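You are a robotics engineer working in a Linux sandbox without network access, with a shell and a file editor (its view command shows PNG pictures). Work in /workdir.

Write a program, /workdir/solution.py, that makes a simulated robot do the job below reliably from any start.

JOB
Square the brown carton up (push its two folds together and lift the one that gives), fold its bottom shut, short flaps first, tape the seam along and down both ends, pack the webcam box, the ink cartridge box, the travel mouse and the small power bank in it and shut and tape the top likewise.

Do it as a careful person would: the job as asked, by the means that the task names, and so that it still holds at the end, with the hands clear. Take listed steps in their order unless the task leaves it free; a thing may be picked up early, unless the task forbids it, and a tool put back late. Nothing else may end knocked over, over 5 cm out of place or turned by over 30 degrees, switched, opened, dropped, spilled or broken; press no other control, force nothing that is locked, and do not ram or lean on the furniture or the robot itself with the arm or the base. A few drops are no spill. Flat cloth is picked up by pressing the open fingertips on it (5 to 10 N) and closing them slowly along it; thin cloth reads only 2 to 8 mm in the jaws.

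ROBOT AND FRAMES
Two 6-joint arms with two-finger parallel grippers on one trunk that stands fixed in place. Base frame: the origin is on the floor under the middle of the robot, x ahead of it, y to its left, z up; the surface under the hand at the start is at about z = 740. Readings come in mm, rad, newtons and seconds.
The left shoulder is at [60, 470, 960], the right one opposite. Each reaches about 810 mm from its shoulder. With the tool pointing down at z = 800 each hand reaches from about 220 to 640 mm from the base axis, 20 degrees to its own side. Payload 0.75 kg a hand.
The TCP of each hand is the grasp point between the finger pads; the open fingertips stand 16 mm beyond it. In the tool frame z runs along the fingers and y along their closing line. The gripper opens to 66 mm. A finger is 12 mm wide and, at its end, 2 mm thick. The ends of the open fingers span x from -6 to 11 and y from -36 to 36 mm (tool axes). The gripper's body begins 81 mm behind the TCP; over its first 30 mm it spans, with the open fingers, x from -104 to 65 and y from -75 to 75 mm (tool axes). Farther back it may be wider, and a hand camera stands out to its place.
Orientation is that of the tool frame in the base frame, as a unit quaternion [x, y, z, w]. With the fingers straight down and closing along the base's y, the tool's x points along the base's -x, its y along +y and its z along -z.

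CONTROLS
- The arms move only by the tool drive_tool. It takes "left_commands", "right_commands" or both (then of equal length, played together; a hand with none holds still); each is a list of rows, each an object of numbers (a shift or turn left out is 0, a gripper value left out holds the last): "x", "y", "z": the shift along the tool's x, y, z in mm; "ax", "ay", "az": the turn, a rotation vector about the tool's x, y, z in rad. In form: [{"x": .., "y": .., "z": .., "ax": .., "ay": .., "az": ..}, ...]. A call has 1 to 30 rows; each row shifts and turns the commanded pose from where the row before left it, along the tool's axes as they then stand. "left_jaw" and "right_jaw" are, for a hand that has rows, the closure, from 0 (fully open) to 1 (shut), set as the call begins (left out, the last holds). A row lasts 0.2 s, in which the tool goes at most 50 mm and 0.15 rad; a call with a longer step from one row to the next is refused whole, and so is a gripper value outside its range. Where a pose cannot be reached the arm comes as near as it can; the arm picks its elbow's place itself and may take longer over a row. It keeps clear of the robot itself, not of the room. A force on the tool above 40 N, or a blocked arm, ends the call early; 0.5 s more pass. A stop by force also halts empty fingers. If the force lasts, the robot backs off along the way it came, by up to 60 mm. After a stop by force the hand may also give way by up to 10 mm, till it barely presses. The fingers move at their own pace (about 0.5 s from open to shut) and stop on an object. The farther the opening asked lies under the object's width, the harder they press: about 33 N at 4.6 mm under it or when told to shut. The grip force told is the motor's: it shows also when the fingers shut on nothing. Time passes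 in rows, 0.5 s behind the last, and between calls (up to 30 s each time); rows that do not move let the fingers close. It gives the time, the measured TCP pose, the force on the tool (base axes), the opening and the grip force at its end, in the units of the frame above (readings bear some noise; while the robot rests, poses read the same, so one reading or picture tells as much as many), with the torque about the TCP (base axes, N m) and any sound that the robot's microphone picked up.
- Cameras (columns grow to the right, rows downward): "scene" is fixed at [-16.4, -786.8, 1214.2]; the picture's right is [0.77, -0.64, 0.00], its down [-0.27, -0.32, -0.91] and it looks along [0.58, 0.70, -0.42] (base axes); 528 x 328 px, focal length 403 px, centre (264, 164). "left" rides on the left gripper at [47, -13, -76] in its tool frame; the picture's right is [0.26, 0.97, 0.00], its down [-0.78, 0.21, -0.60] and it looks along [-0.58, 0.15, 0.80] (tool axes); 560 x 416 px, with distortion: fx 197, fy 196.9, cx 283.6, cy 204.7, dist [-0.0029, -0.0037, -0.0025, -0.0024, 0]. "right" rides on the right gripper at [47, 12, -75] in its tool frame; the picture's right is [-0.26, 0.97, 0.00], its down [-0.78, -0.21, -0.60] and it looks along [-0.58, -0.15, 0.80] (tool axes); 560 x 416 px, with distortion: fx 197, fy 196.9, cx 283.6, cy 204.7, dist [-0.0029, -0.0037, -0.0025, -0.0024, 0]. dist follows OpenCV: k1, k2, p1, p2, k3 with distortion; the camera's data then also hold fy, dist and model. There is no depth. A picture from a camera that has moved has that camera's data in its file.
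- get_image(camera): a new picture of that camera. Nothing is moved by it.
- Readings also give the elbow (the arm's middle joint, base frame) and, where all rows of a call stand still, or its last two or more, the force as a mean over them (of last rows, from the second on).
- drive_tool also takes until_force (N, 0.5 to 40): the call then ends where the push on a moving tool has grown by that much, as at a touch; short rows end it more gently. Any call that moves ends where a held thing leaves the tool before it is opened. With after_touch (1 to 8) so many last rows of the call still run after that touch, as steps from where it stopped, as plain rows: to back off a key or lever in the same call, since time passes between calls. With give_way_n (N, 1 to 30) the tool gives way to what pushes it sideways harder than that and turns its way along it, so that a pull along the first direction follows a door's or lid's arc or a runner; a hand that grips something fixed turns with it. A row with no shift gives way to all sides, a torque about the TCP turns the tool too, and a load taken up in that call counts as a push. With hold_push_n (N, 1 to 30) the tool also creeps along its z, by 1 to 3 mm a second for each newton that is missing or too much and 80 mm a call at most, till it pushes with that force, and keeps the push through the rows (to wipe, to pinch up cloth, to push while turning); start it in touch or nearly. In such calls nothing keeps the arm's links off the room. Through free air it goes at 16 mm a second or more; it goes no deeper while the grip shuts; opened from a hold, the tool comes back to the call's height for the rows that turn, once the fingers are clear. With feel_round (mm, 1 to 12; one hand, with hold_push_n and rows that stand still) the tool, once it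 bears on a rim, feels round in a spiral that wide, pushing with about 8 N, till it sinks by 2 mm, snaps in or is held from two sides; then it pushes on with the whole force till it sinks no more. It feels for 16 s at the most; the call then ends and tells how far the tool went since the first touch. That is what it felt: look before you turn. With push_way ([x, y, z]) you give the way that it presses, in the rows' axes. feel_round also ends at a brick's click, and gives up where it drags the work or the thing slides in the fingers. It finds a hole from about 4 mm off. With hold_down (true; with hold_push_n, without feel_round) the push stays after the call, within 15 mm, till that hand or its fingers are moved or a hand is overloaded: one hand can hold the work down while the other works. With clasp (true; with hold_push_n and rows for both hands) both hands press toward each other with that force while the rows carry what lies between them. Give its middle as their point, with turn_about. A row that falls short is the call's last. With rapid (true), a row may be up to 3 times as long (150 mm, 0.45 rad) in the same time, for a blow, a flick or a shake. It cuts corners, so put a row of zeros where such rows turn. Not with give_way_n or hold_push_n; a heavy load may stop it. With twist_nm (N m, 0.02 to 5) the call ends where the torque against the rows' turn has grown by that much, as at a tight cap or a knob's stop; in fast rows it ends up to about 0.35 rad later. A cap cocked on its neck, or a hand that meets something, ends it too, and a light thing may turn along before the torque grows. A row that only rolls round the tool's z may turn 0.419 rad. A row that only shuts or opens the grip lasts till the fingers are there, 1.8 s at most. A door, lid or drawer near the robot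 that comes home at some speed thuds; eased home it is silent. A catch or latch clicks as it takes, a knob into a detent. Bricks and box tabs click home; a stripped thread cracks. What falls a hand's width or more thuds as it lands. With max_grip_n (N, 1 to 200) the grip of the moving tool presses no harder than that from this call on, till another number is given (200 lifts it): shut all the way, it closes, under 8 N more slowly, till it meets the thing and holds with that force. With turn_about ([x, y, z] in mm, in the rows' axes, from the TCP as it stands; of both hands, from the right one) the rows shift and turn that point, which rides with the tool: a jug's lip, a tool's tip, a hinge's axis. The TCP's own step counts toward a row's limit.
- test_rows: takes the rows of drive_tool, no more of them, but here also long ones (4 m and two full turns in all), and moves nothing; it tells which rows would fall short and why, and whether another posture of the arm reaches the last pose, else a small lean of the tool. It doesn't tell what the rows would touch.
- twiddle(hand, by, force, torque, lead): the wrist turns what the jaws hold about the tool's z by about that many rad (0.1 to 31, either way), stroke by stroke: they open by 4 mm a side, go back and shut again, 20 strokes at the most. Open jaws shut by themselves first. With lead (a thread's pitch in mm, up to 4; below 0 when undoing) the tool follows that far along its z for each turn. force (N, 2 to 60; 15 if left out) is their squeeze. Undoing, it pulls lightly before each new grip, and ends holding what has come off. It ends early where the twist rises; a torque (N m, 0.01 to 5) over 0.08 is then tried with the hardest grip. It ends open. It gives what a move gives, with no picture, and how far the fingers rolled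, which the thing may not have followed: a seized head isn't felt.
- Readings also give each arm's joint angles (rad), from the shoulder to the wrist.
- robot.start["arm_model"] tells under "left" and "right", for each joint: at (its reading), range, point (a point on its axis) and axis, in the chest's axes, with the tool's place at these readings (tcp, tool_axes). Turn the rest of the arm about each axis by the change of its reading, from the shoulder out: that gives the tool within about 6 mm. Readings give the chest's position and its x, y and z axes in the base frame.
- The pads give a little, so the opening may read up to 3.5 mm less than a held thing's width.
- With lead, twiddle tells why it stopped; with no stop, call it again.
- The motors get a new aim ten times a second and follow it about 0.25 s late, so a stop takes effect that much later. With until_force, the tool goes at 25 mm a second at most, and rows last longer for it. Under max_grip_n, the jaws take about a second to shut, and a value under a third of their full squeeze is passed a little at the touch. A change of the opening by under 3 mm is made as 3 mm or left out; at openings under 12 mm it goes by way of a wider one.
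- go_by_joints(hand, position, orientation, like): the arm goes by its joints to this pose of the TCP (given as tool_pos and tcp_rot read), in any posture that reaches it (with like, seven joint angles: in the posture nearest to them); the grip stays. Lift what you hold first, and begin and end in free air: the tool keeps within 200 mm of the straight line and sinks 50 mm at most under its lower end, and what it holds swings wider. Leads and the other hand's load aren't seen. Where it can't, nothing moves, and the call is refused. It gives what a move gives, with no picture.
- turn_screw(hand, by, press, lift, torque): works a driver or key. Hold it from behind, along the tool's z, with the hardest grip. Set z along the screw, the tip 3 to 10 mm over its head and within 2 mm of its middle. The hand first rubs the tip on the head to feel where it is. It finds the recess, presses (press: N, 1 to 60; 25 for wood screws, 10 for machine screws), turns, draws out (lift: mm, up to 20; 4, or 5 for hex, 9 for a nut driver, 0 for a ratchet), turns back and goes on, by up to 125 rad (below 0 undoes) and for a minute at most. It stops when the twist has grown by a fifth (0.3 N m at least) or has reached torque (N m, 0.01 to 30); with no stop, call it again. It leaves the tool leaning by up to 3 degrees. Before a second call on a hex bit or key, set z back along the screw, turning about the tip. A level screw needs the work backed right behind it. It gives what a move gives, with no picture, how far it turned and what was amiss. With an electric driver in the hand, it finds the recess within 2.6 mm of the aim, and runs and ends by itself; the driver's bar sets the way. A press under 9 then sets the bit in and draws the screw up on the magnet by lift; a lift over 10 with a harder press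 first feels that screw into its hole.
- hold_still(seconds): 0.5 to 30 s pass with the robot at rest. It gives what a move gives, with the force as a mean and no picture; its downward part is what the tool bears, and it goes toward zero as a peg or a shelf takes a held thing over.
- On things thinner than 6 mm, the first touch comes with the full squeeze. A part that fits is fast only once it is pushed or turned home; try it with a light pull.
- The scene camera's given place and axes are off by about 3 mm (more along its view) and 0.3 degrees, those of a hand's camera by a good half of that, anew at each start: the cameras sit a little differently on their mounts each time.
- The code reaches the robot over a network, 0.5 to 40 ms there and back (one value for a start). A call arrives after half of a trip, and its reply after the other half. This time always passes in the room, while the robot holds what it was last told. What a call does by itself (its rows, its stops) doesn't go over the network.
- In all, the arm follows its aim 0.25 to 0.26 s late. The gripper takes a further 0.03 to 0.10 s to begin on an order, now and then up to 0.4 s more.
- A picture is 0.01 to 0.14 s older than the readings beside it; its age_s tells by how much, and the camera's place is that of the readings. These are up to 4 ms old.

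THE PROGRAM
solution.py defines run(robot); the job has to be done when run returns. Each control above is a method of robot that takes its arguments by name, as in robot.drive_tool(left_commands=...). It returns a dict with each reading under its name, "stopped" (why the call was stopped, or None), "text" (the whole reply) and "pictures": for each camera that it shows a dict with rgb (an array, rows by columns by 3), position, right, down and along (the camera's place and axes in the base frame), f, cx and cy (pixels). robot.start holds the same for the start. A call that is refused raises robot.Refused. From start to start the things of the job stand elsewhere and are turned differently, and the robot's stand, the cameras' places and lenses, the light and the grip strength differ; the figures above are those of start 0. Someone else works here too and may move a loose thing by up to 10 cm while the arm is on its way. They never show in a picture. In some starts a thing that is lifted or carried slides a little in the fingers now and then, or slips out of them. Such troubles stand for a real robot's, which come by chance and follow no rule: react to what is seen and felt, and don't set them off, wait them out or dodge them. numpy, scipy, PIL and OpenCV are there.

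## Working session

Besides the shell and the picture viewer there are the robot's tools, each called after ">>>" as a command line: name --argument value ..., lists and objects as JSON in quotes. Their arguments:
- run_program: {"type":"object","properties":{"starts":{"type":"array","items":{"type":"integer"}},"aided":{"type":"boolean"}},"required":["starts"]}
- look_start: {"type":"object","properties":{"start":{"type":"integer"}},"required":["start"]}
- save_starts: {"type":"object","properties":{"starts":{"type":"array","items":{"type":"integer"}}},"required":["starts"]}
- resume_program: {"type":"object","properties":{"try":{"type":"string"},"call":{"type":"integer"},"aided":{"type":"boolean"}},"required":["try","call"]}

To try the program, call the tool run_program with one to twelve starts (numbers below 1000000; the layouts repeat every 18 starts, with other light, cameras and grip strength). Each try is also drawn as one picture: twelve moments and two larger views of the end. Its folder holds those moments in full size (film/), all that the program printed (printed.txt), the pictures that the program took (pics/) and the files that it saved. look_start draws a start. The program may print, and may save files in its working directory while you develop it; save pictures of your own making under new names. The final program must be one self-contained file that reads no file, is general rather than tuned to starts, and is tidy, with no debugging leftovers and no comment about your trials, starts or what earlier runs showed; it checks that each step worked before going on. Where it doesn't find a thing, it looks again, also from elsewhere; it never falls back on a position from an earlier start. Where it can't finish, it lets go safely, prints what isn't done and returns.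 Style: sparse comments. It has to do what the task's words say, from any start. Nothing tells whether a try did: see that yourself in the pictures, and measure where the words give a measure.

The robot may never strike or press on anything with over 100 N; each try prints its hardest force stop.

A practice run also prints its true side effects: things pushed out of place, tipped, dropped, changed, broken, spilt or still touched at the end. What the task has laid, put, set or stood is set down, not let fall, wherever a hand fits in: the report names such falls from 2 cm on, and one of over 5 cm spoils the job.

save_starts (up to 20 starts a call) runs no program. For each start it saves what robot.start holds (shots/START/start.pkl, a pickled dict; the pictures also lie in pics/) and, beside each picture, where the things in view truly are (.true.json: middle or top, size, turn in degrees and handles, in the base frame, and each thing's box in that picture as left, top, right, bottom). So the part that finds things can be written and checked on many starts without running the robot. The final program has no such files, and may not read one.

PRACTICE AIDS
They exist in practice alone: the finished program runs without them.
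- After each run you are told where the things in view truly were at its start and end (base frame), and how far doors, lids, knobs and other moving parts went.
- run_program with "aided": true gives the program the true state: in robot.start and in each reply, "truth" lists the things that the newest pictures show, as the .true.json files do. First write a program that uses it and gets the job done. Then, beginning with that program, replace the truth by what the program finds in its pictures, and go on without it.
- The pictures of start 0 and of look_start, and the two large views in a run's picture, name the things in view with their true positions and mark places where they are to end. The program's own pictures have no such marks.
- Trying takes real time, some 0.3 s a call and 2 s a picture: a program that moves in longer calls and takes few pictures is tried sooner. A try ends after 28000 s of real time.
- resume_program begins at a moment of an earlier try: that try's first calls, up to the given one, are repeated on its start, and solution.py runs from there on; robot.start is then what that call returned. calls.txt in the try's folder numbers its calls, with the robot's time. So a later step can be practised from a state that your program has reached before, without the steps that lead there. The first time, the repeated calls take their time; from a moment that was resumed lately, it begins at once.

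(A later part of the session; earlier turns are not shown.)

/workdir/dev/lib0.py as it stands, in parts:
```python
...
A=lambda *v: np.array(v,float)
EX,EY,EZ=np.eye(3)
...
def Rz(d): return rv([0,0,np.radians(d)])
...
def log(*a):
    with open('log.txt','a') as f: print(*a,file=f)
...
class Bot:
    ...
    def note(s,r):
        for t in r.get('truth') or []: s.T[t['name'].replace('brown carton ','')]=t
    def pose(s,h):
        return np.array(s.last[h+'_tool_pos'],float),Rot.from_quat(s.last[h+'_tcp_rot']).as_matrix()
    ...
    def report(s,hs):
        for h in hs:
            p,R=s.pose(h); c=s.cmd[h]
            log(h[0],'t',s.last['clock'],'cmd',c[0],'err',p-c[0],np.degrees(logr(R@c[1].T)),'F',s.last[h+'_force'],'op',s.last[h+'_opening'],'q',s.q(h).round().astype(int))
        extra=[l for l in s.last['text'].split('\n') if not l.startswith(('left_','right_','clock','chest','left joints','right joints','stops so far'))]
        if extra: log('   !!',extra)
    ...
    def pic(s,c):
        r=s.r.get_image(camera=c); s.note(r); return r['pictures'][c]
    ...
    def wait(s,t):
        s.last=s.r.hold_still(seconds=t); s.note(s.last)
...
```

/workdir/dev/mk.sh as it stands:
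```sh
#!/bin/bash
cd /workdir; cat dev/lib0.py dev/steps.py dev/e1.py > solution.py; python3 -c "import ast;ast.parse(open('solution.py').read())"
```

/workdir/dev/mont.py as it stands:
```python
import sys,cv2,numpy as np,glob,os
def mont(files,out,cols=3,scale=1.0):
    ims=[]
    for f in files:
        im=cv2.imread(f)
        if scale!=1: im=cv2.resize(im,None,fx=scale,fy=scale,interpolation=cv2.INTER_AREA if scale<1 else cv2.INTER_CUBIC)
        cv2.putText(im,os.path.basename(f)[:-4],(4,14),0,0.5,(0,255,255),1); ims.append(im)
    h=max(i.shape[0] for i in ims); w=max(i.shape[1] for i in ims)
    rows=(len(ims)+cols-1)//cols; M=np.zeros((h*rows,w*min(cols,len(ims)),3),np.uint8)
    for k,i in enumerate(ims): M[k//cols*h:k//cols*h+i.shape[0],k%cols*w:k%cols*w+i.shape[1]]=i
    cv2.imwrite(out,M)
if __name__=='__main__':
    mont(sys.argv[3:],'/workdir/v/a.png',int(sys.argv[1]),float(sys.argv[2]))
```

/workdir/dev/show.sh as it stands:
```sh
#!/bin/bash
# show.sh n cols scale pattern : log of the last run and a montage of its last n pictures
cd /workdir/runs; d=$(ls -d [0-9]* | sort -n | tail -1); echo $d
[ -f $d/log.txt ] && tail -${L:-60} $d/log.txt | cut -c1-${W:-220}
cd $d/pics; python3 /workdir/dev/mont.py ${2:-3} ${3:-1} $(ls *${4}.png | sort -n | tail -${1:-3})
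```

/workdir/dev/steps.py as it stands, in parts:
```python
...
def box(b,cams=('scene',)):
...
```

```bash
cd /workdir; cat dev/lib0.py; cat dev/steps.py
```

```text
import numpy as np, cv2, time, json, pickle
from scipy.spatial.transform import Rotation as Rot
np.set_printoptions(precision=1, suppress=True, linewidth=200)
A=lambda *v: np.array(v,float)
EX,EY,EZ=np.eye(3)
def unit(v):
    v=np.asarray(v,float); return v/np.linalg.norm(v)
def rv(v): return Rot.from_rotvec(np.asarray(v,float)).as_matrix()
def logr(R): return Rot.from_matrix(R).as_rotvec()
def Rz(d): return rv([0,0,np.radians(d)])
def Ry(d): return rv([0,np.radians(d),0])
def Rx(d): return rv([np.radians(d),0,0])
DOWN=np.diag([-1.,1,-1])
def frame(z,y):
    z=unit(z); y=np.asarray(y,float); y=unit(y-z*(y@z)); return np.c_[np.cross(y,z),y,z]
def tool(az,tilt,roll=0):
    "fingers lean by tilt from straight down toward azimuth az"
    return Rz(az)@Ry(-tilt)@DOWN@Rz(roll)
SH={'left':A(60,470,960),'right':A(60,-470,960)}
LO=np.degrees([-3.05,-1.815,0.035,-3.05,-1.83,-3.05]);HI=np.degrees([3.05,1.22,3.106,3.05,2.199,3.05])
def ik(h,p,R,flip=False):
    w=p-200*R[:,2]-SH[h]; az=np.degrees(np.arctan2(w[1],w[0])); r=np.hypot(w[0],w[1]); d=np.hypot(r,w[2])
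    c=(d*d-305.9**2-300**2)/(2*305.9*300)
    if c>1: return None
    e=np.arccos(c); u=np.arctan2(r,w[2])-np.arctan2(300*np.sin(e),305.9+300*c)
    M=(Rz(az)@Ry(np.degrees(u+e))).T@R
    q5=np.arccos(np.clip(M[2,2],-1,1)); q4=np.arctan2(M[1,2],M[0,2]); q6=np.arctan2(M[2,1],-M[2,0])
    if flip: q5=-q5; q4-=np.pi*np.sign(q4); q6-=np.pi*np.sign(q6)
    s=-1 if h=='left' else 1
    return np.degrees([s*np.radians(az),u-0.196,e+0.196,s*q4,q5,s*q6])
def log(*a):
    with open('log.txt','a') as f: print(*a,file=f)
def at(tip,R): return (tip-R@A(3,0,16),R)
def on(pt,R,loc): return (pt-R@A(*loc),R)
class Bot:
    def __init__(s,robot):
        s.r=robot; s.last=robot.start; s.T={}; s.note(robot.start); s.quiet=False
        s.cmd={h:s.pose(h) for h in('left','right')}
    def note(s,r):
        for t in r.get('truth') or []: s.T[t['name'].replace('brown carton ','')]=t
    def pose(s,h):
        return np.array(s.last[h+'_tool_pos'],float),Rot.from_quat(s.last[h+'_tcp_rot']).as_matrix()
    def q(s,h): return np.degrees(np.array(s.last[h+'_joint angles'])[[0,1,3,4,5,6]])
    def report(s,hs):
        for h in hs:
            p,R=s.pose(h); c=s.cmd[h]
            log(h[0],'t',s.last['clock'],'cmd',c[0],'err',p-c[0],np.degrees(logr(R@c[1].T)),'F',s.last[h+'_force'],'op',s.last[h+'_opening'],'q',s.q(h).round().astype(int))
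        extra=[l for l in s.last['text'].split('\n') if not l.startswith(('left_','right_','clock','chest','left joints','right joints','stops so far'))]
        if extra: log('   !!',extra)
    def qn(s,h,p,R,q0):
        c=[q for q in (ik(h,p,R),ik(h,p,R,True)) if q is not None]
        if not c: return q0
        c=[q0+(q-q0+180)%360-180 for q in c]
        return min(c,key=lambda q:np.abs(q-q0).sum())
    def path(s,left=None,right=None,step=35,turn=0.13,rest=0,**kw):
        T={h:[s.cmd[h]]+[(np.array(p,float),R) for p,R in t] for h,t in(('left',left),('right',right)) if t is not None}
        P={h:[t[0]] for h,t in T.items()}; q={h:s.qn(h,*T[h][0],s.q(h)) for h in T}
        mid=lambda a,b,f:(a[0]+f*(b[0]-a[0]),a[1]@rv(f*logr(a[1].T@b[1])))
        for k in range(1,len(next(iter(T.values())))):
            n=1
            for h,t in T.items():
                n=max(n,int(np.ceil(np.linalg.norm(t[k][0]-t[k-1][0])/step)),int(np.ceil(np.linalg.norm(logr(t[k-1][1].T@t[k][1]))/turn)))
            f=0
            while f<1-1e-6:
                d=min(1/n,1-f)
                for _ in range(6):
                    N={h:mid(T[h][k-1],T[h][k],f+d) for h in T}; qq={h:s.qn(h,*N[h],q[h]) for h in T}
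                    if max(np.abs(qq[h]-q[h]).max() for h in T)<11: break
                    d/=2
                f+=d;q=qq
                for h in T:
                    P[h].append(N[h])
                    if (q[h]<LO).any() or (q[h]>HI).any(): log('   LIMIT',h,q[h])
        rows={h:[dict(zip(('x','y','z','ax','ay','az'),map(float,[*(a[1].T@(b[0]-a[0])),*logr(a[1].T@b[1])]))) for a,b in zip(t,t[1:])]+[{'x':0}]*rest for h,t in P.items()}
        n=len(rows[h])
        for i in range(0,n,30):
            s.last=s.r.drive_tool(**{h+'_commands':rows[h][i:i+30] for h in T},**kw); s.note(s.last)
            bad=s.last['stopped'] or 'out of reach' in s.last['text']
            if bad: break
        for h in T: s.cmd[h]=T[h][-1]
        if not s.quiet or bad: s.report(T)
        if not bad:
            with open('rec.txt','a') as f:
                for h in T: print(json.dumps([h,list(s.cmd[h][0]),s.cmd[h][1].tolist()]+[s.last[h+k] for k in('_tool_pos','_tcp_rot','_joint angles','_force','_moment')]+[rest]),file=f)
        if bad:
            for h in T: s.cmd[h]=s.pose(h)
        return s.last
    def move(s,left=None,right=None,**kw):
        return s.path(left and [left],right and [right],**kw)
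    def trim(s,*hs,n=1):
        for _ in range(n):
            T={h:s.cmd[h] for h in hs}
            for h in hs: s.cmd[h]=s.pose(h)
            s.move(**T)
    def jaw(s,h,v,n=3,**kw):
        s.last=s.r.drive_tool(**{h+'_commands':[{'x':0}]*n,h+'_jaw':v},**kw); s.note(s.last); s.report([h]); log('   grip',s.last[h+'_finger_force'])
    def joints(s,h,p,R,like=None):
        kw={} if like is None else {'like':[float(v) for v in np.insert(np.radians(like),2,0)]}
        s.last=s.r.go_by_joints(hand=h,position=[float(v) for v in p],orientation=[float(v) for v in Rot.from_matrix(R).as_quat()],**kw); s.note(s.last)
        s.cmd[h]=(np.array(p,float),R); s.report([h])
    def pic(s,c):
        r=s.r.get_image(camera=c); s.note(r); return r['pictures'][c]
    def angles(s,tag=''):
        g=lambda n: s.T.get(n,{}).get('now')
        c=s.T.get('brown carton',{})
        log('  >>',tag,'wall',g('right wall'),g('left wall'),'B',[g(n+' bottom flap') for n in('left','right','front','back')],'T',[g(n+' top flap') for n in('left','right','front','back')],c.get('centre'),c.get('yaw'),c.get('tilt'))
    def wait(s,t):
        s.last=s.r.hold_still(seconds=t); s.note(s.last)
def shift(b,name,to,yaw_to):
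    t=b.T[name];c=np.array(t['centre']);yaw=t['yaw']+(90 if t['size'][0]<t['size'][1] else 0)
    az=np.degrees(np.arctan2(c[1]-470,c[0]-60)); yaw=az+(yaw-az+90)%180-90
    R=tool(yaw,0);z=A(0,0,max(c[2],760))-A(0,0,c[2])
    b.move(left=(c+90*EZ,R),left_jaw=0);b.move(left=(c+z,R),step=15);b.jaw('left',1,4,max_grip_n=15)
    q=A(*to,c[2]);R2=tool(yaw_to,0)
    b.path(left=[(c+90*EZ,R),(q+90*EZ,R2),(q+z+2*EZ,R2)],step=25);b.jaw('left',0,3,max_grip_n=200);b.move(left=(q+90*EZ,R2))
def chain(h,q):
    "joint axes, points and tool pose for joint angles in degrees"
    s=-1 if h=='left' else 1
    R=Rz(s*q[0]);p=SH[h];ax=[s*EZ,R@EY];pt=[p,p]
    u=q[1]+np.degrees(.196);p=p+R@Ry(u)@A(0,0,305.9);ax.append(R@EY);pt.append(p)
    R=R@Ry(q[1]+q[2]);p=p+R@A(0,0,300);ax.append(s*R@EZ)
    R=R@Rz(s*q[3]);ax.append(R@EY);R=R@Ry(q[4]);ax.append(s*R@EZ);R=R@Rz(s*q[5]);pt+=[p]*3
    return np.array(ax),np.array(pt),p+200*R[:,2],R
def jac(h,q,at=None):
    ax,pt,p,R=chain(h,q);return np.r_[np.cross(ax,(p if at is None else at)-pt).T/1000,ax.T]
KJ=A(66,280,280,70,200,10)
def bear(h,T,F,at=None):
    "command that makes the tool at pose T push with force F at the point at"
    q=ik(h,*T);at=T[0]+16*T[1][:,2] if at is None else at
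    return chain(h,q+np.degrees(jac(h,q,at)[:3].T@F/KJ))[2:]
RT=(9,0,16);LC=(-4,0,16);TIP=(3,0,16)
def carton(b):
    c=b.T['brown carton']; return A(*c['centre'][:2],740),c['yaw'],Rz(c['yaw'])@EX
def drag(b,to,yaw_to):
    C,yaw,e=carton(b)
    def P(C,yaw,dz):
        e=Rz(yaw)@EX
        return on(C-85*e+(7+dz)*EZ,tool(yaw,25),RT),on(C+95*e+(11+dz)*EZ,tool(yaw+150,15),RT)
    l,r=P(C,yaw,50);b.move(left=l,right=r,left_jaw=1,right_jaw=1)
    l,r=P(C,yaw,-8);b.move(left=l,right=r,step=15,rest=1)
    l,r=P(A(*to,740),yaw_to,-8);b.move(left=l,right=r,step=15,turn=.05,rest=1)
    l,r=P(A(*to,740),yaw_to,60);b.move(left=l,right=r)
def square(b,amax=138,hold=1):
    C,yaw,e=carton(b)
    L=C-110*e; H=C+110*e+3*EZ
    RL=tool(yaw,30,-90); RR=tool(yaw+190,33)
    b.path(left=[on(L-12*e+50*EZ,RL,TIP),on(L-12*e-8*EZ,RL,TIP)],right=[on(H+170*e+50*EZ,RR,RT),on(H+170*e-4*EZ,RR,RT)],step=20,left_jaw=1,right_jaw=1,rest=1)
    for ov,up in ((22,-2),(30,15),(36,30),(44,30),(52,30)):
        b.move(right=on(H+(158-ov)*e+up*EZ,RR,RT),step=8,rest=2)
        if b.T['right wall']['now']>3: break
    b.angles('pop %d'%ov)
    U=lambda a,e=e:e*np.cos(np.radians(a))+EZ*np.sin(np.radians(a))
    def F(a,push,down=0):
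        p=H+150*U(a)
        return p+push*unit(L-p)-down*U(a)
    for a,pu,tl in ((20,28,30),(35,26,33),(50,24,38),(65,22,44),(78,20,48),(90,18,50)):
        b.move(left=on(L-12*e-6*EZ,tool(yaw,tl,-90),TIP),right=on(F(a,pu),RR,LC),step=8,rest=1);b.angles(a)
    b.move(right=on(F(92,12,10),RR,LC),step=8,rest=1);b.angles('press')
    C2,y2,e2=carton(b);RL=tool(yaw,25,-90)
    top=lambda a,dz: on(C2+30*e2+150*U(a,e2)+(6.4+dz)*EZ,RL,TIP)
    b.path(left=[on(L-70*e+40*EZ,tool(yaw,45,-90),TIP),on(L-90*e+200*EZ,RL,TIP),top(92,30)]);b.quiet=False;b.move(left=top(94,-26),step=10,rest=1);b.angles('press');b.pic('scene')
    b.move(right=on(F(87,-50,-30),RR,LC),step=15);b.angles('right off')
    for a in (105,120,amax):
        b.move(left=top(a,-24+(a-105)*.35),step=10,rest=1);b.angles(a)
    b.wait(hold);b.angles('wait');b.pic('scene')
    for a in (120,105,90):
        b.move(left=top(a,-14),step=10,rest=1);b.angles(a)
    b.move(left=top(90,50));b.angles('off')
    b.wait(3);b.angles('wait');b.pic('scene')
def clasp(C,yaw,half,phi,tilt=65,roll=180):
    e=Rz(yaw)@EX; W=rv(-e*np.radians(phi)); loc=(10,0,16) if roll else (-5,0,16)
    return dict(left=on(C-half*e,W@tool(yaw,tilt,roll),loc),right=on(C+half*e,W@tool(yaw+180,tilt,roll),loc))
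def look(b,cams=('scene',)):
    b.T={k:v for k,v in b.T.items() if 'flap' not in k and 'wall' not in k}
    for c in cams: b.pic(c)
def box(b,cams=('scene',)):
    "centre and axes (X left to right, Y to front, Z to top)"
    look(b,cams)
    a=np.radians(b.T.get('right wall',b.T.get('left wall',{'now':90}))['now']);s=75*np.cos(a);h=75*np.sin(a)
    M={'front':(-s,h+1.5,50.5),'back':(s,-h-1.5,50.5),'left':(-111.5,0,47),'right':(111.5,0,47)};P=[];Q=[]
    for n,m in M.items():
        for e,k in(('top',1),('bottom',-1)):
            t=b.T.get('%s %s flap'%(n,e))
            if t: P.append(A(*m)*A(1,1,k));Q.append(t['pivot'])
    P=np.array(P);Q=np.array(Q);r,rs=Rot.align_vectors(Q-Q.mean(0),P-P.mean(0));R=r.as_matrix()
    C=Q.mean(0)-R@P.mean(0);log('  box',C,'X',R[:,0]*100,'Z',R[:,2]*100,'n',len(P),'res',round(rs,1))
    return C,R
def azim(v): return float(np.degrees(np.arctan2(v[1],v[0])))
def flapgrip(C,R,sy,sz,beta=20,dev=25,flip=1,back=0,x=0,depth=50):
    "tool pose pinching the long flap at side sy (Y) and end sz (Z), bent outward by beta"
    n=sy*R[:,1];o=sz*R[:,2];c,s=np.cos(np.radians(beta)),np.sin(np.radians(beta))
    o,n=c*o+s*n,c*n-s*o
    z=-o*np.cos(np.radians(dev))+R[:,0]*np.sin(np.radians(dev))
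    return C+R@A(x,75*sy,50.5*sz)+depth*o-back*z,frame(z,flip*n)
def standup(b,to,yaw_to):
    C,R=box(b);X=R[:,0]
    G=lambda C,R,**k: flapgrip(C,R,-1,-1,flip=FL,**k)
    b.move(left=(A(330,120,1000),tool(-40,30,-90*FL)),right=(A(380,-380,980),tool(20,0)),left_jaw=0)
    b.path(left=[G(C,R,back=60),G(C,R)],step=20,rest=1);b.jaw('left',1,4);box(b);b.angles('pinch')
    R1=Rz(yaw_to-azim(X))@rv(-X*np.pi/2)@R;C1=A(*to,866)
    P=[]
    for f in (.15,.3,.45,.6,.8,1):
        Rf=Rz(f**1.3*(yaw_to-azim(X)))@rv(-X*np.pi/2*f)@R
        z=740+75*abs(Rf[2,1])+125.5*abs(Rf[2,2])+25
        P.append(G(A(*(C+f*(C1-C))[:2],z)-35*np.sin(np.pi*f)*EX,Rf,beta=20-18*f,dev=25+10*f))
    b.path(left=P[:3],step=25,turn=.1)
    b.path(left=P[3:],step=25,turn=.1,rest=2);box(b);b.angles('hang')
    b.move(left=G(C1,R1,beta=2,dev=35),step=8,rest=1);box(b);b.angles('down')
    b.jaw('left',0.4,3);b.move(left=G(C1,R1,beta=2,dev=35,back=80),step=20)
FL=1
def arc(hinge,inw,a,r,off):
    c,s=np.cos(np.radians(a)),np.sin(np.radians(a))
    return hinge+r*(c*EZ+s*inw)+off*(s*EZ-c*inw)
def shorts(b):
    C,R=box(b);X=R[:,0]
    if X[1]>0: X=-X
    yaw=azim(X)
    def P(a,r=50,off=4,tl=30):
        return dict(left=on(arc(C-111*X+47*EZ,X,a,r,off),tool(yaw,tl,-90),TIP),right=on(arc(C+111*X+47*EZ,-X,a,r,off),tool(yaw+180,tl,90),TIP))
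    b.move(**P(0,115,50),left_jaw=1,right_jaw=1);b.move(**P(0,50,25),rest=1)
    for a,tl in ((10,30),(30,30),(55,30),(80,25),(105,22),(125,20),(145,20)):
        b.move(**P(a,50,0,tl),step=12,rest=1);box(b);b.angles(a)
    b.move(**P(85,50,0,25),step=12,rest=1);box(b);b.angles('back')
    b.move(**P(40,140,0,30),rest=3);box(b);b.angles('off')
def turnbox(b,to,yaw_to):
    C,R=box(b);sz=1 if R[2,2]>0 else -1;sy=1 if R[0,1]>0 else -1
    X=R[:,0];sx=1 if X[1]<0 else -1;d=yaw_to-azim(sx*X)
    G=lambda C,R,**k: flapgrip(C,R,sy,sz,flip=-sy*-sz*sx,beta=0,dev=30*sx,depth=52,**k)
    log(ik('left',*G(C,R)))
    b.move(left=G(C,R,back=70),right=(A(380,-380,1000),tool(20,0)),left_jaw=.3)
    b.move(left=G(C,R),step=15,rest=1);b.jaw('left',1,4)
    C1=A(*to,C[2]);b.path(left=[G(C+f*(C1-C)+8*EZ,Rz(f*d)@R) for f in(.3,.6,1)]+[G(C1,Rz(d)@R)],step=20,turn=.1,rest=1)
    b.jaw('left',.3,3);b.move(left=G(C1,Rz(d)@R,back=70))
def upright(b):
    C,R=box(b);X=R[:,0]*np.sign(R[0,0]);X[2]=0;return C,X,np.cross(EZ,X),azim(X)
def longs(b):
    C,X,Y,yaw=upright(b)
    RL=tool(yaw-65,36,-90);RR=tool(yaw+85,36,90)
    def P(i,h):
        return dict(left=on(C+(76-i)*Y+(50+h)*EZ,RL,TIP),right=on(C-(76-i)*Y+(50+h)*EZ,RR,TIP))
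    b.move(**P(-40,100),left_jaw=1,right_jaw=1);b.move(**P(-22,52));b.trim('left','right');b.report(('left','right'))
    for i,h in ((20,52),(45,50),(60,40),(58,15),(52,-18)):
        b.move(**P(i,h),step=12,rest=1+5*(h<0));box(b);b.angles(i);b.report(('left','right'))
        if b.last['stopped']: break
    b.move(**P(35,50));b.move(**P(10,100));box(b);b.angles('off')
def straddle(b,x=-50,press=22):
    C,X,Y,yaw=upright(b)
    RR=tool(yaw+85,30,90);RL=tool(yaw-10,35)
    r=lambda a,off=0: on(arc(C+60*X-76*Y+50*EZ,Y,a,48,off),RR,TIP)
    l=lambda a,off=0: on(arc(C+x*X+76*Y+50*EZ,-Y,a,42,off),RL,(9,33,16))
    b.move(left=l(30,70),right=r(35,25),left_jaw=0)
    b.path(right=[r(65),r(90,-12)],step=15)
    b.path(left=[l(35,25),l(65),l(90,-press)],step=15,rest=1);box(b);b.angles('both')
    b.move(right=r(90,60));box(b);b.angles('left')
def getgun(b):
    b.move(right=(A(380,-450,950),tool(0,0)),right_jaw=0);b.pic('right')
    g=b.T.get('blue tape gun',{'yaw':-10,'handles':[[455,-539,769]]});yaw=g['yaw'];p=A(*g['handles'][0])+52*Rz(yaw)@EX
    az=azim(p-SH['right']);d=yaw-az;s=-1 if d>0 else 1
    if abs(d)<7: yaw=az-7*s
    R=tool(yaw+180*s,0)
    b.path(right=[(A(400,-480,920),tool(az+90*s,0)),(p+70*EZ,R)],turn=.14);b.move(right=(p-6*EZ,R),step=15,rest=1);b.jaw('right',1,4)
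    b.path(right=[(p+150*EZ,R),(A(400,-450,1050),R)],step=25)
    b.path(right=[(A(400,-450,1050),tool(az+90*s,0)),(A(400,-450,1050),tool(az,0))],turn=.14,rest=2)
PIV=46
def gunG(piv):
    c,s=np.cos(np.radians(piv)),np.sin(np.radians(piv))
    return np.c_[A(c,0,s),-EY,A(s,0,-c)]
def gunpose(pt,a,lean=0,side=0):
    "tool pose with the roller's axis at pt, travel toward a+90"
    t=Rz(a+90)@EX;w=np.cross(-EZ,-t);G=gunG(PIV)
    Rg=rv(np.cross(EZ,t)*np.radians(lean))@rv(t*np.radians(side))@np.c_[-EZ,-t,w]
    return pt-Rg@A(192.5,-33,13),Rg@G.T
def gunlog(b):
    g=b.T.get('blue tape gun');log('   gun',g and (g['centre'],g['yaw'],g['tilt'],g['handles']),[ (k,v) for k,v in b.T.items() if 'tape' in k and 'gun' not in k])
def roller(b,C,X,Y):
    g=b.T['blue tape gun'];h=A(*g['handles'][0]);d=A(*g['centre'])-h
    n=b.pose('right')[1]@EY;v0=-n
    d=unit(d);p=unit(v0-d*(v0@d));k=np.arctan2(17.5,95.25);u=d*np.cos(k)-p*np.sin(k);v=p*np.cos(k)+d*np.sin(k)
    r=h+236.5*u-33*v-C-50.5*EZ
    o=A(r@X,r@Y,r[2]);log('     roller',o,'lean %.1f side %.1f'%(np.degrees(np.arctan2(u@X,-u[2])),np.degrees(np.arcsin(u@Y))),'op',b.last['right_opening'],'F',b.last['right_force'],[l for l in b.last['text'].split('\n') if 'heard' in l])
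    return o
def gunat(C,X,x,z,lean,fx=0,fz=0,y=0):
    Y=np.cross(EZ,X);pt=C+x*X+y*Y+(50.5+z)*EZ;T=gunpose(pt,azim(X)+90,lean)
    if not(fx or fz): return T
    c=bear('right',T,fx*X+fz*EZ,pt);d=c[0]+c[1]@T[1].T@(pt-T[0])-pt
    return T[0]+d-.4*(d@Y)*Y,T[1]
def tape(b):
    C,X,Y,yaw=upright(b)
    def go(*W,step=12):
        b.path(right=[gunat(C,X,*w) for w in W],step=step,rest=1);b.pic('scene');log('cmd',*W[-1]);roller(b,C,X,Y);return b.last['text']
    go((140,70,0),(95,35,5),step=25);b.trim('right');go((95,12,5,0,-14));go((20,12,8,0,-14));go((30,40,5),(100,130,0),step=25)
    p,R=b.pose('left');b.move(left=(p+45*EZ,R),step=15)
    C,X,Y,yaw=upright(b);RL=tool(yaw-70,38,-90);q=C+0*X+56*Y+50.5*EZ
    b.path(left=[on(q+50*EZ,RL,TIP),on(q+15*EZ,RL,TIP)],rest=1,left_jaw=1);b.trim('left');b.move(left=on(q-16*EZ+8*Y,RL,TIP),step=10,rest=1);b.report(['left'])
    C,X,Y,yaw=upright(b);b.angles()
    go((165,60,0),(160,-35,0),step=25);b.trim('right');go((125,-45,0,-8,0));go((125,-5,0,-8,0));go((125,22,0,-4,0),(100,12,4,0,-15));box(b)
    go((0,12,10,0,-15));go((-104,12,20,0,-15));box(b)
    go((-132,10,35),(-135,-14,52));go((-125,-14,55,10,0));go((-125,-50,55,10,0));box(b);b.angles()
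    go((-160,-45,50),(-215,-30,30),(-200,60,10),step=25);b.pic('left');box(b)
    p,R=b.pose('left');b.move(left=(p+45*EZ,R),step=15)
def putgun(b,hp=A(455,-539,769),yaw=-10):
    p=hp+52*Rz(yaw)@EX;az=azim(p-SH['right']);d=yaw-az;s=-1 if d>0 else 1
    if abs(d)<7: yaw=az-7*s
    R=tool(yaw+180*s,0);u=Rz(yaw)@EX
    b.path(right=[(A(400,-450,1050),tool(az,0)),(A(400,-450,1050),tool(az+90*s,0)),(A(400,-450,1050),R)],turn=.14)
    G=lambda a:(p+190*(1-np.cos(np.radians(a)))*u+(190*np.sin(np.radians(a))-6)*EZ,R)
    b.move(right=(G(46)[0]+45*EZ,R),rest=1);b.trim('right');b.path(right=[G(a) for a in(40,30,20,10,0)],step=15,rest=1);b.report(['right'])
    b.jaw('right',0,3);b.move(right=(p+90*EZ,R));b.pic('right');log(b.T.get('blue tape gun'))
    b.path(right=[(A(400,-450,950),tool(az+90*s,0)),(A(400,-400,950),tool(az,0))],turn=.14)
def hug(C,yaw,phi,gap=0,F=0,d=30):
    Y=Rz(yaw)@EY;W=rv(Y*np.radians(phi));t=90-d*np.cos(np.radians(phi));o={}
    for h,s in(('left',1),('right',-1)):
        T=on(C+s*(76.75+gap)*Y,W@tool(yaw-90*s,t,180),(3,0,16))
        o[h]=bear(h,T,-s*F*Y) if F else T
    return o
def flipway(C,yaw,C1,yaw1,sg,mid=A(400,0,950),ym=-10):
    W=[(C+25*EZ,yaw,0)]
    for f in np.linspace(0,1,13)[1:]:
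        k=np.sin(np.pi*f)**.7;c=C+f*(C1-C);y=yaw+f*(yaw1-yaw);a=np.pi*f
        c=c+k*(mid-c);c[2]=765+111*np.sin(a)+(125 if f<.5 else 51)*abs(np.cos(a));c[2]=max(c[2],925-110*max(0,2*f-1)**2) if f>.15 else c[2]
        W.append((c,y+k*(ym-y),sg*180*f))
    return W
def flip(b,to=(395,-25),yaw1=-25,F=9):
    C,X,Y,yaw=upright(b);H=hug(C+70*EZ,yaw,0,70)
    for h in H: b.jaw(h,0,1);b.joints(h,*H[h],like=ik(h,*H[h]))
    b.move(**hug(C,yaw,0,15),rest=1);b.trim('left','right');box(b);b.quiet=False
    b.move(**hug(C,yaw,0,0,F),step=8,rest=2);box(b)
    C1=A(*to,792);W=flipway(C,yaw,C1,yaw1,-1)
    for i,j in((0,1),(1,4),(4,7),(7,10),(10,13)):
        P=[hug(*w,0,F) for w in W[i:j]];b.path(**{h:[p[h] for p in P] for h in H},step=20,turn=.1,rest=1);log(W[j-1]);box(b)
    b.move(**hug(C1-4*EZ,yaw1,-180,0,F),step=8,rest=2);box(b)
    b.move(**hug(C1,yaw1,-180,25),step=10);b.move(**hug(C1+130*EZ,yaw1,-180,70));box(b);b.angles()
```

>>> resume_program --try "043_start17" --call 233 --aided true

```text
start 17: the program ran to its end; ended at 360 s after 17 calls; force stops 0; side effects: spares carton is still touched; spares carton back is still touched; picture: runs/044_start17/film.png
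truly, at the start (base frame, mm): brown carton middle [430.0, -156.0, 742.0], turned -78.0 degrees; webcam box middle [330.0, 61.0, 765.0], turned -174.0 degrees; brown carton inside top [386.0, -165.0, 818.0], turned -78.0 degrees; ink cartridge box middle [507.0, 255.0, 764.0], turned 125.0 degrees; travel mouse middle [452.0, 78.0, 756.0], turned -115.0 degrees; small power bank middle [588.0, 127.0, 751.0], turned 7.0 degrees; brown carton left wall middle [422.0, -122.0, 748.0], turned to 2.0 degrees (shut 90.0, open 0.0); brown carton left bottom flap middle [339.0, -139.0, 748.0], turned to 0.0 degrees (shut 90.0, open 0.0); brown carton back bottom flap middle [374.0, -321.0, 751.0], turned to 0.0 degrees (shut 90.0, open 0.0); brown carton front bottom flap middle [343.0, -175.0, 742.0], turned to 0.0 degrees (shut 90.0, open 0.0); brown carton back wall middle [461.0, -303.0, 751.0], turned to 178.0 degrees (shut 90.0, open 0.0); brown carton left top flap middle [505.0, -104.0, 748.0], turned to 0.0 degrees (shut 90.0, open 0.0); brown carton right bottom flap middle [385.0, -355.0, 744.0], turned to -0.0 degrees (shut 90.0, open 0.0); brown carton right wall middle [468.0, -337.0, 744.0], turned to 2.0 degrees (shut 90.0, open 0.0); brown carton front top flap middle [517.0, -138.0, 742.0], turned to 0.0 degrees (shut 90.0, open 0.0); brown carton back top flap middle [548.0, -284.0, 751.0], turned to 0.0 degrees (shut 90.0, open 0.0)
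truly, at the end (base frame, mm): brown carton middle [353.0, -96.0, 867.0], turned -28.0 degrees; webcam box middle [324.0, 394.0, 765.0], turned 180.0 degrees; brown carton inside top [390.0, -29.0, 911.0], turned -28.0 degrees; small power bank middle [588.0, 127.0, 751.0], turned 7.0 degrees; brown carton back wall middle [425.0, 39.0, 866.0], turned to 89.6 degrees (shut 90.0, open 0.0); brown carton front bottom flap middle [372.0, -63.0, 917.0], turned to 90.2 degrees (shut 90.0, open 0.0); brown carton back bottom flap middle [407.0, 6.0, 917.0], turned to 90.2 degrees (shut 90.0, open 0.0); brown carton back top flap middle [425.0, 39.0, 778.0], turned to 0.6 degrees (shut 90.0, open 0.0); brown carton front top flap middle [353.0, -97.0, 778.0], turned to -0.3 degrees (shut 90.0, open 0.0); brown carton left wall middle [291.0, 25.0, 866.0], turned to 90.4 degrees (shut 90.0, open 0.0); brown carton right wall middle [488.0, -82.0, 866.0], turned to 90.4 degrees (shut 90.0, open 0.0); brown carton left top flap middle [291.0, 25.0, 782.0], turned to -0.0 degrees (shut 90.0, open 0.0); brown carton right top flap middle [488.0, -82.0, 782.0], turned to -0.0 degrees (shut 90.0, open 0.0); leaflet middle [768.0, -104.0, 873.0], turned -94.0 degrees
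truly, parts that move: brown carton left wall turns from 90 (shut) to 0 (open) degrees: 2 at the start, 2 to 90.4 on the way, 90.4 at the end; brown carton left bottom flap turns from 90 (shut) to 0 (open) degrees: 0 at the start, 0 to 90 on the way, 90 at the end; brown carton back bottom flap turns from 90 (shut) to 0 (open) degrees: 0 at the start, 0 to 90.3 on the way, 90.2 at the end; brown carton front bottom flap turns from 90 (shut) to 0 (open) degrees: 0 at the start, 0 to 90.3 on the way, 90.2 at the end; brown carton back wall turns from 90 (shut) to 0 (open) degrees: 178 at the start, 89.6 to 178 on the way, 89.6 at the end; brown carton left top flap turns from 90 (shut) to 0 (open) degrees: 0 at the start, 0 to 0 on the way, -0 at the end; brown carton right bottom flap turns from 90 (shut) to 0 (open) degrees: -0 at the start, -0 to 90 on the way, 89.9 at the end; brown carton right wall turns from 90 (shut) to 0 (open) degrees: 2 at the start, 2 to 90.4 on the way, 90.4 at the end
```

```bash
cd /workdir; W=170 dev/show.sh 9 3 0.8 ""
```

```text
044_start17
  box [386.2 -32.  870. ] X [ 87.1 -49.1   0.1] Z [ -2.2  -4.  -99.9] n 8 res 1.2
l t 353.0 cmd [432.1  56.2 878.5] err [0. 0. 0.] [0. 0. 0.] F [13.9, 5.9, -6.8] op 65.9 q [30 48 70 63 76 67]
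r t 353.0 cmd [ 338.7 -116.9  884.5] err [0. 0. 0.] [0. 0. 0.] F [-7.8, -12.7, -7.6] op 65.9 q [ 47  12 135 155  27  16]
  box [386.1 -33.  869. ] X [ 87.3 -48.7  -0. ] Z [ -1.7  -2.9 -99.9] n 6 res 1.2
l t 355.3 cmd [434.8  57.5 867.7] err [0. 0. 0.] [0. 0. 0.] F [-0.3, 16.0, 3.9] op 65.9 q [30 49 70 63 75 66]
r t 355.3 cmd [ 340.9 -115.2  868.8] err [0. 0. 0.] [0. 0. 0.] F [-8.9, -15.2, 6.3] op 65.9 q [ 47  16 135 158  31  13]
  box [387.5 -30.5 866.8] X [ 87.5 -48.5   0. ] Z [  -0.1   -0.2 -100. ] n 6 res 1.3
l t 357.5 cmd [436.1  56.9 867.8] err [0. 0. 0.] [0. 0. 0.] F [-0.7, 17.6, 2.8] op 65.9 q [30 49 70 63 75 66]
r t 357.5 cmd [ 341.2 -114.9  866.7] err [0. 0. 0.] [0. 0. 0.] F [-12.3, -20.1, 4.1] op 65.9 q [ 47  16 135 158  31  13]
  box [387.8 -30.3 866.6] X [ 87.6 -48.2  -0.2] Z [  -0.1    0.1 -100. ] n 7 res 1.5
l t 360.2 cmd [439.7  57.6 880.4] err [0. 0. 0.] [0. 0. 0.] F [9.1, 15.3, -5.4] op 65.9 q [30 48 69 62 76 69]
r t 360.2 cmd [ 343.1 -113.1  879.3] err [0. 0. 0.] [0. 0. 0.] F [-10.9, -20.8, -8.4] op 65.9 q [ 47  13 134 154  25  17]
  box [389.2 -28.5 866.7] X [ 87.9 -47.7   0.1] Z [   0.1    0.  -100. ] n 6 res 1.2
```

View /workdir/v/a.png

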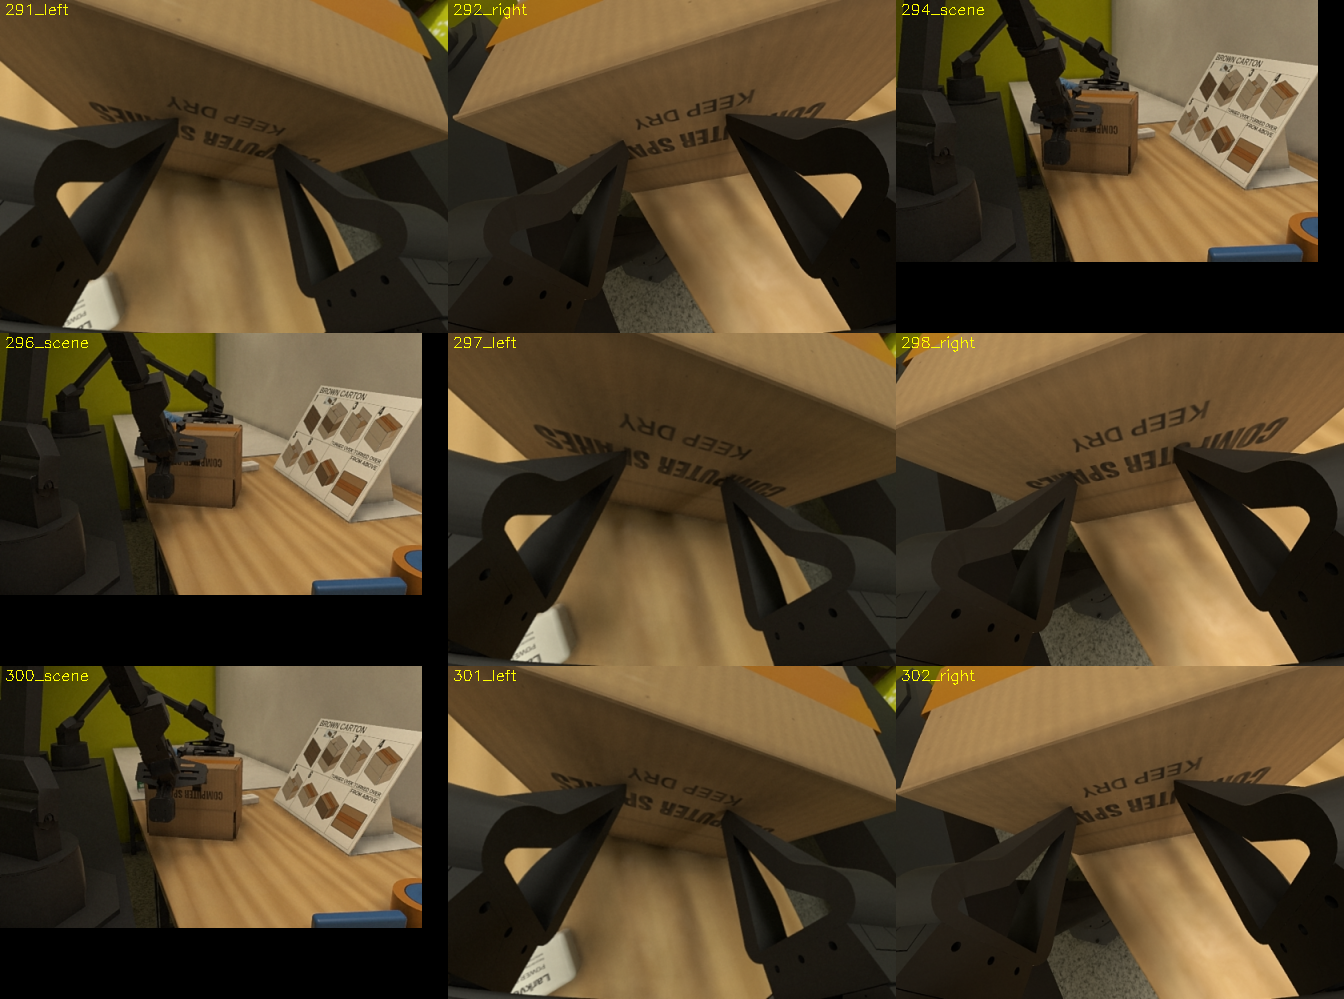

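```bash
cd /workdir; cat > dev/e1.py <<'E'
def run(robot):
    b=Bot(robot)
    def z():
        r=robot.get_image(camera='scene');b.T={};b.note(r);t=b.T.get('brown carton');log('   z',r.get('clock'),t and (t['centre'],t['tilt']))
    def raw(dz,n,**kw):
        rows={}
        for h in('left','right'):
            d=b.pose(h)[1].T@A(0,0,dz/n);rows[h+'_commands']=[dict(zip('xyz',map(float,d)))]*n
        try: b.last=robot.drive_tool(**rows,**kw)
        except Exception as e: log('refused',e);return
        b.cmd={h:b.pose(h) for h in b.cmd};b.report(('left','right'));b.note(b.last);t=b.T.get('brown carton');log('   z',t and (t['centre'],t['tilt']))
    raw(-30,4);z()
    raw(0,8,clasp=True,hold_push_n=15);z()
    raw(120,3)
    for i in range(3): z()
    for i in range(5):
        b.wait(.5);z()
    b.pic('left');b.pic('right')
E
dev/mk.sh
```

```text
(no output)
```

>>> resume_program --try "043_start17" --call 233 --aided true

```text
start 17: the program ran to its end; ended at 361 s after 20 calls; force stops 0; side effects: none; picture: runs/045_start17/film.png
truly, at the start (base frame, mm): brown carton middle [430.0, -156.0, 742.0], turned -78.0 degrees; webcam box middle [330.0, 61.0, 765.0], turned -174.0 degrees; brown carton inside top [386.0, -165.0, 818.0], turned -78.0 degrees; ink cartridge box middle [507.0, 255.0, 764.0], turned 125.0 degrees; travel mouse middle [452.0, 78.0, 756.0], turned -115.0 degrees; small power bank middle [588.0, 127.0, 751.0], turned 7.0 degrees; brown carton left wall middle [422.0, -122.0, 748.0], turned to 2.0 degrees (shut 90.0, open 0.0); brown carton left bottom flap middle [339.0, -139.0, 748.0], turned to 0.0 degrees (shut 90.0, open 0.0); brown carton back bottom flap middle [374.0, -321.0, 751.0], turned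 to 0.0 degrees (shut 90.0, open 0.0); brown carton front bottom flap middle [343.0, -175.0, 742.0], turned to 0.0 degrees (shut 90.0, open 0.0); brown carton back wall middle [461.0, -303.0, 751.0], turned to 178.0 degrees (shut 90.0, open 0.0); brown carton left top flap middle [505.0, -104.0, 748.0], turned to 0.0 degrees (shut 90.0, open 0.0); brown carton right bottom flap middle [385.0, -355.0, 744.0], turned to -0.0 degrees (shut 90.0, open 0.0); brown carton right wall middle [468.0, -337.0, 744.0], turned to 2.0 degrees (shut 90.0, open 0.0); brown carton front top flap middle [517.0, -138.0, 742.0], turned to 0.0 degrees (shut 90.0, open 0.0); brown carton back top flap middle [548.0, -284.0, 751.0], turned to 0.0 degrees (shut 90.0, open 0.0)
truly, at the end (base frame, mm): brown carton middle [326.0, -125.0, 866.0], turned -28.0 degrees; webcam box middle [324.0, 394.0, 765.0], turned 180.0 degrees; brown carton inside top [363.0, -57.0, 911.0], turned -28.0 degrees; ink cartridge box middle [507.0, 255.0, 764.0], turned 125.0 degrees; travel mouse middle [447.0, 394.0, 756.0], turned -91.0 degrees; small power bank middle [588.0, 127.0, 751.0], turned 7.0 degrees; brown carton front bottom flap middle [344.0, -91.0, 917.0], turned to 90.3 degrees (shut 90.0, open 0.0); brown carton back bottom flap middle [380.0, -22.0, 917.0], turned to 90.3 degrees (shut 90.0, open 0.0); brown carton back wall middle [398.0, 11.0, 866.0], turned to 89.6 degrees (shut 90.0, open 0.0); brown carton left bottom flap middle [297.0, -21.0, 913.0], turned to 90.0 degrees (shut 90.0, open 0.0); brown carton right bottom flap middle [427.0, -92.0, 913.0], turned to 90.0 degrees (shut 90.0, open 0.0); brown carton left wall middle [264.0, -3.0, 866.0], turned to 90.4 degrees (shut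 90.0, open 0.0); brown carton right wall middle [461.0, -110.0, 866.0], turned to 90.4 degrees (shut 90.0, open 0.0); brown carton back top flap middle [398.0, 11.0, 778.0], turned to -0.0 degrees (shut 90.0, open 0.0); brown carton front top flap middle [326.0, -124.0, 778.0], turned to 0.2 degrees (shut 90.0, open 0.0); brown carton left top flap middle [264.0, -3.0, 782.0], turned to -0.0 degrees (shut 90.0, open 0.0)
truly, parts that move: brown carton left wall turns from 90 (shut) to 0 (open) degrees: 2 at the start, 2 to 90.4 on the way, 90.4 at the end; brown carton left bottom flap turns from 90 (shut) to 0 (open) degrees: 0 at the start, 0 to 90 on the way, 90 at the end; brown carton back bottom flap turns from 90 (shut) to 0 (open) degrees: 0 at the start, 0 to 90.3 on the way, 90.3 at the end; brown carton front bottom flap turns from 90 (shut) to 0 (open) degrees: 0 at the start, 0 to 90.3 on the way, 90.3 at the end; brown carton back wall turns from 90 (shut) to 0 (open) degrees: 178 at the start, 89.6 to 178 on the way, 89.6 at the end; brown carton left top flap turns from 90 (shut) to 0 (open) degrees: 0 at the start, 0 to 0 on the way, -0 at the end; brown carton right bottom flap turns from 90 (shut) to 0 (open) degrees: -0 at the start, -0 to 90 on the way, 90 at the end; brown carton right wall turns from 90 (shut) to 0 (open) degrees: 2 at the start, 2 to 90.4 on the way, 90.4 at the end
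```

```bash
cd /workdir; W=170 dev/show.sh 6 3 0.8 ""
```

```text
045_start17
l t 352.1 cmd [433.2  56.1 836.8] err [0. 0. 0.] [0. 0. 0.] F [-4.7, 18.2, 4.5] op 65.9 q [30 52 70 64 74 63]
r t 352.1 cmd [ 338.9 -116.8  837.9] err [0. 0. 0.] [0. 0. 0.] F [-10.5, -17.5, 6.7] op 65.9 q [ 47  21 136 161  37   9]
   z ([349.0, -99.0, 866.0], 90)
   z None ([349.0, -99.0, 866.0], 90)
l t 354.3 cmd [438.6  56.7 836.1] err [0. 0. 0.] [0. 0. 0.] F [-2.8, 21.7, 3.0] op 65.9 q [30 52 69 64 73 63]
r t 354.3 cmd [ 342.6 -114.5  833.6] err [0. 0. 0.] [0. 0. 0.] F [-14.9, -24.4, 6.8] op 65.9 q [ 47  22 135 161  36   9]
   z ([352.0, -97.0, 866.0], 90)
   z None ([352.0, -97.0, 866.0], 90)
l t 355.5 cmd [391.5  19.2 946.3] err [0. 0. 0.] [0. 0. 0.] F [-1.3, -2.0, -4.7] op 65.9 q [36 42 66 62 81 76]
r t 355.5 cmd [ 337.  -102.7  960.1] err [0. 0. 0.] [0. 0. 0.] F [0.6, -0.7, -4.6] op 65.9 q [ 48   1 131 137  16  36]
   z ([326.0, -125.0, 866.0], 90)
   z None ([326.0, -125.0, 866.0], 90)
   z None ([326.0, -125.0, 866.0], 90)
   z None ([326.0, -125.0, 866.0], 90)
   z None ([326.0, -125.0, 866.0], 90)
   z None ([326.0, -125.0, 866.0], 90)
   z None ([326.0, -125.0, 866.0], 90)
   z None ([326.0, -125.0, 866.0], 90)
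   z None ([326.0, -125.0, 866.0], 90)
```

```bash
cd /workdir; cat runs/035_start17/log.txt | cut -c1-200 | head -60; cat > dev/e1.py <<'E'
def run(robot):
    b=Bot(robot)
    X=Rz(-29)@EX;Y=Rz(-29)@EY
    def raw(v,n,w=None,**kw):
        rows={}
        for h,s in(('left',1),('right',-1)):
            R=b.pose(h)[1];d=R.T@(v+(0 if w is None else s*w))/n;rows[h+'_commands']=[dict(zip('xyz',map(float,d)))]*n
        try: b.last=robot.drive_tool(**rows,**kw)
        except Exception as e: log('refused',e);return
        b.cmd={h:b.pose(h) for h in b.cmd};b.report(('left','right'));box(b)
    raw(-30*EZ,4)
    raw(-30*X,4);raw(60*X,8);raw(-30*X,4)
    raw(0*X,2,left_jaw=1,right_jaw=1);raw(0*X,4)
    raw(40*EZ,4);raw(-40*EZ,4);b.pic('left');b.pic('right')
E
dev/mk.sh
```

```text
l t 63.7 cmd [382.6  26.3 732.8] err [16.3 -5.2 34.4] [-1.4 -2.7  0.4] F [-8.3, 11.7, 25.0] op 0.0 q [53 45 79 -2 38 -1]
air [0. 1. 4.] [ 1.  4. 10.] | [ 8.  6. -5.] [-1.  4. -0.] | [ 9.  5. -5.] [-1.  3. -1.] [390.0, -188.0, 751.0]
closed r0 [-13. -13.  26.] [ 1.  0. 19.] | [ 5. 11.  8.] [ 1. 24. 19.] | [ 4. 13.  9.] [ 1. 27. 19.] [390.0, -191.0, 751.0]
closed r90 [-16. -16.  29.] [ 3.  2. 20.] | [ 7. 13.  7.] [ 3. 23. 21.] | [ 4. 12.  9.] [ 1. 25. 21.] [391.0, -191.0, 751.0]
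open r0 [-12. -15.  29.] [ 1.  0. 19.] | [ 6. 12. 10.] [ 1. 25. 20.] | [ 4. 13. 11.] [ 2. 27. 20.] [391.0, -192.0, 751.0]
closed vert [ -8. -10.  18.] [ 2.  2. 16.] | [ 6. 14.  8.] [ 2. 25. 17.] | [ 5. 14.  9.] [-0. 28. 17.] [392.0, -192.0, 751.0]
r t 107.5 cmd [ 388.  -359.2  737.1] err [ 0.2  6.6 20.4] [ 2.4 -1.2  0.5] F [-0.9, -0.3, 0.7] op 0.0 q [ -1  30 125  62  43 -55]
   !! ['stopped in row 5 (right hand): the force on the tool passed its limit at 45 N (the readings are from after the stop); the commanded pose is now the measured one']
r t 111.3 cmd [ 388.  -409.2  737.1] err [-0.7 48.2 20. ] [ 3.7 -0.4  4. ] F [-0.6, -2.4, 3.7] op 0.0 q [ -3  32 123  58  47 -56]
   !! ['stopped in row 5 (right hand): the force on the tool passed its limit at 40 N (the readings are from after the stop); the commanded pose is now the measured one']
table r90 [-1. -0.  1.] [0. 0. 0.] | [-10.  18.  30.] [ 1. 30. 19.] | [-1. -2.  4.] [0. 0. 0.] [392.0, -193.0, 751.0]
```

>>> resume_program --try "043_start17" --call 233 --aided true

```text
start 17: the program ran to its end; ended at 363 s after 18 calls; force stops 0; side effects: spares carton is still touched; spares carton back is still touched; spares carton back top is still touched; picture: runs/046_start17/film.png
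truly, at the start (base frame, mm): brown carton middle [430.0, -156.0, 742.0], turned -78.0 degrees; webcam box middle [330.0, 61.0, 765.0], turned -174.0 degrees; brown carton inside top [386.0, -165.0, 818.0], turned -78.0 degrees; ink cartridge box middle [507.0, 255.0, 764.0], turned 125.0 degrees; travel mouse middle [452.0, 78.0, 756.0], turned -115.0 degrees; small power bank middle [588.0, 127.0, 751.0], turned 7.0 degrees; brown carton left wall middle [422.0, -122.0, 748.0], turned to 2.0 degrees (shut 90.0, open 0.0); brown carton left bottom flap middle [339.0, -139.0, 748.0], turned to 0.0 degrees (shut 90.0, open 0.0); brown carton back bottom flap middle [374.0, -321.0, 751.0], turned to 0.0 degrees (shut 90.0, open 0.0); brown carton front bottom flap middle [343.0, -175.0, 742.0], turned to 0.0 degrees (shut 90.0, open 0.0); brown carton back wall middle [461.0, -303.0, 751.0], turned to 178.0 degrees (shut 90.0, open 0.0); brown carton left top flap middle [505.0, -104.0, 748.0], turned to 0.0 degrees (shut 90.0, open 0.0); brown carton right bottom flap middle [385.0, -355.0, 744.0], turned to -0.0 degrees (shut 90.0, open 0.0); brown carton right wall middle [468.0, -337.0, 744.0], turned to 2.0 degrees (shut 90.0, open 0.0); brown carton front top flap middle [517.0, -138.0, 742.0], turned to 0.0 degrees (shut 90.0, open 0.0); brown carton back top flap middle [548.0, -284.0, 751.0], turned to 0.0 degrees (shut 90.0, open 0.0)
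truly, at the end (base frame, mm): brown carton middle [310.0, -68.0, 879.0], turned -35.0 degrees; small power bank middle [588.0, 127.0, 751.0], turned 7.0 degrees; brown carton back top flap middle [407.0, 52.0, 792.0], turned to 0.8 degrees (shut 90.0, open 0.0); brown carton front top flap middle [320.0, -75.0, 791.0], turned to -0.3 degrees (shut 90.0, open 0.0); brown carton back wall middle [396.0, 59.0, 880.0], turned to 89.6 degrees (shut 90.0, open 0.0); brown carton front bottom flap middle [325.0, -33.0, 929.0], turned to 90.2 degrees (shut 90.0, open 0.0); brown carton back bottom flap middle [368.0, 31.0, 930.0], turned to 90.2 degrees (shut 90.0, open 0.0); brown carton right top flap middle [454.0, -74.0, 811.0], turned to -0.0 degrees (shut 90.0, open 0.0); brown carton right wall middle [444.0, -68.0, 896.0], turned to 90.4 degrees (shut 90.0, open 0.0); brown carton left top flap middle [273.0, 52.0, 780.0], turned to -0.0 degrees (shut 90.0, open 0.0); leaflet middle [768.0, -104.0, 873.0], turned -94.0 degrees
truly, parts that move: brown carton left wall turns from 90 (shut) to 0 (open) degrees: 2 at the start, 2 to 90.4 on the way, 90.4 at the end; brown carton left bottom flap turns from 90 (shut) to 0 (open) degrees: 0 at the start, 0 to 0 on the way, 0 at the end; brown carton back bottom flap turns from 90 (shut) to 0 (open) degrees: 0 at the start, 0 to 90.3 on the way, 90.2 at the end; brown carton front bottom flap turns from 90 (shut) to 0 (open) degrees: 0 at the start, 0 to 90.3 on the way, 90.2 at the end; brown carton back wall turns from 90 (shut) to 0 (open) degrees: 178 at the start, 89.6 to 178 on the way, 89.6 at the end; brown carton left top flap turns from 90 (shut) to 0 (open) degrees: 0 at the start, 0 to 0 on the way, -0 at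 the end; brown carton right bottom flap turns from 90 (shut) to 0 (open) degrees: -0 at the start, -0 to -0 on the way, -0 at the end; brown carton right wall turns from 90 (shut) to 0 (open) degrees: 2 at the start, 2 to 90.4 on the way, 90.4 at the end
```

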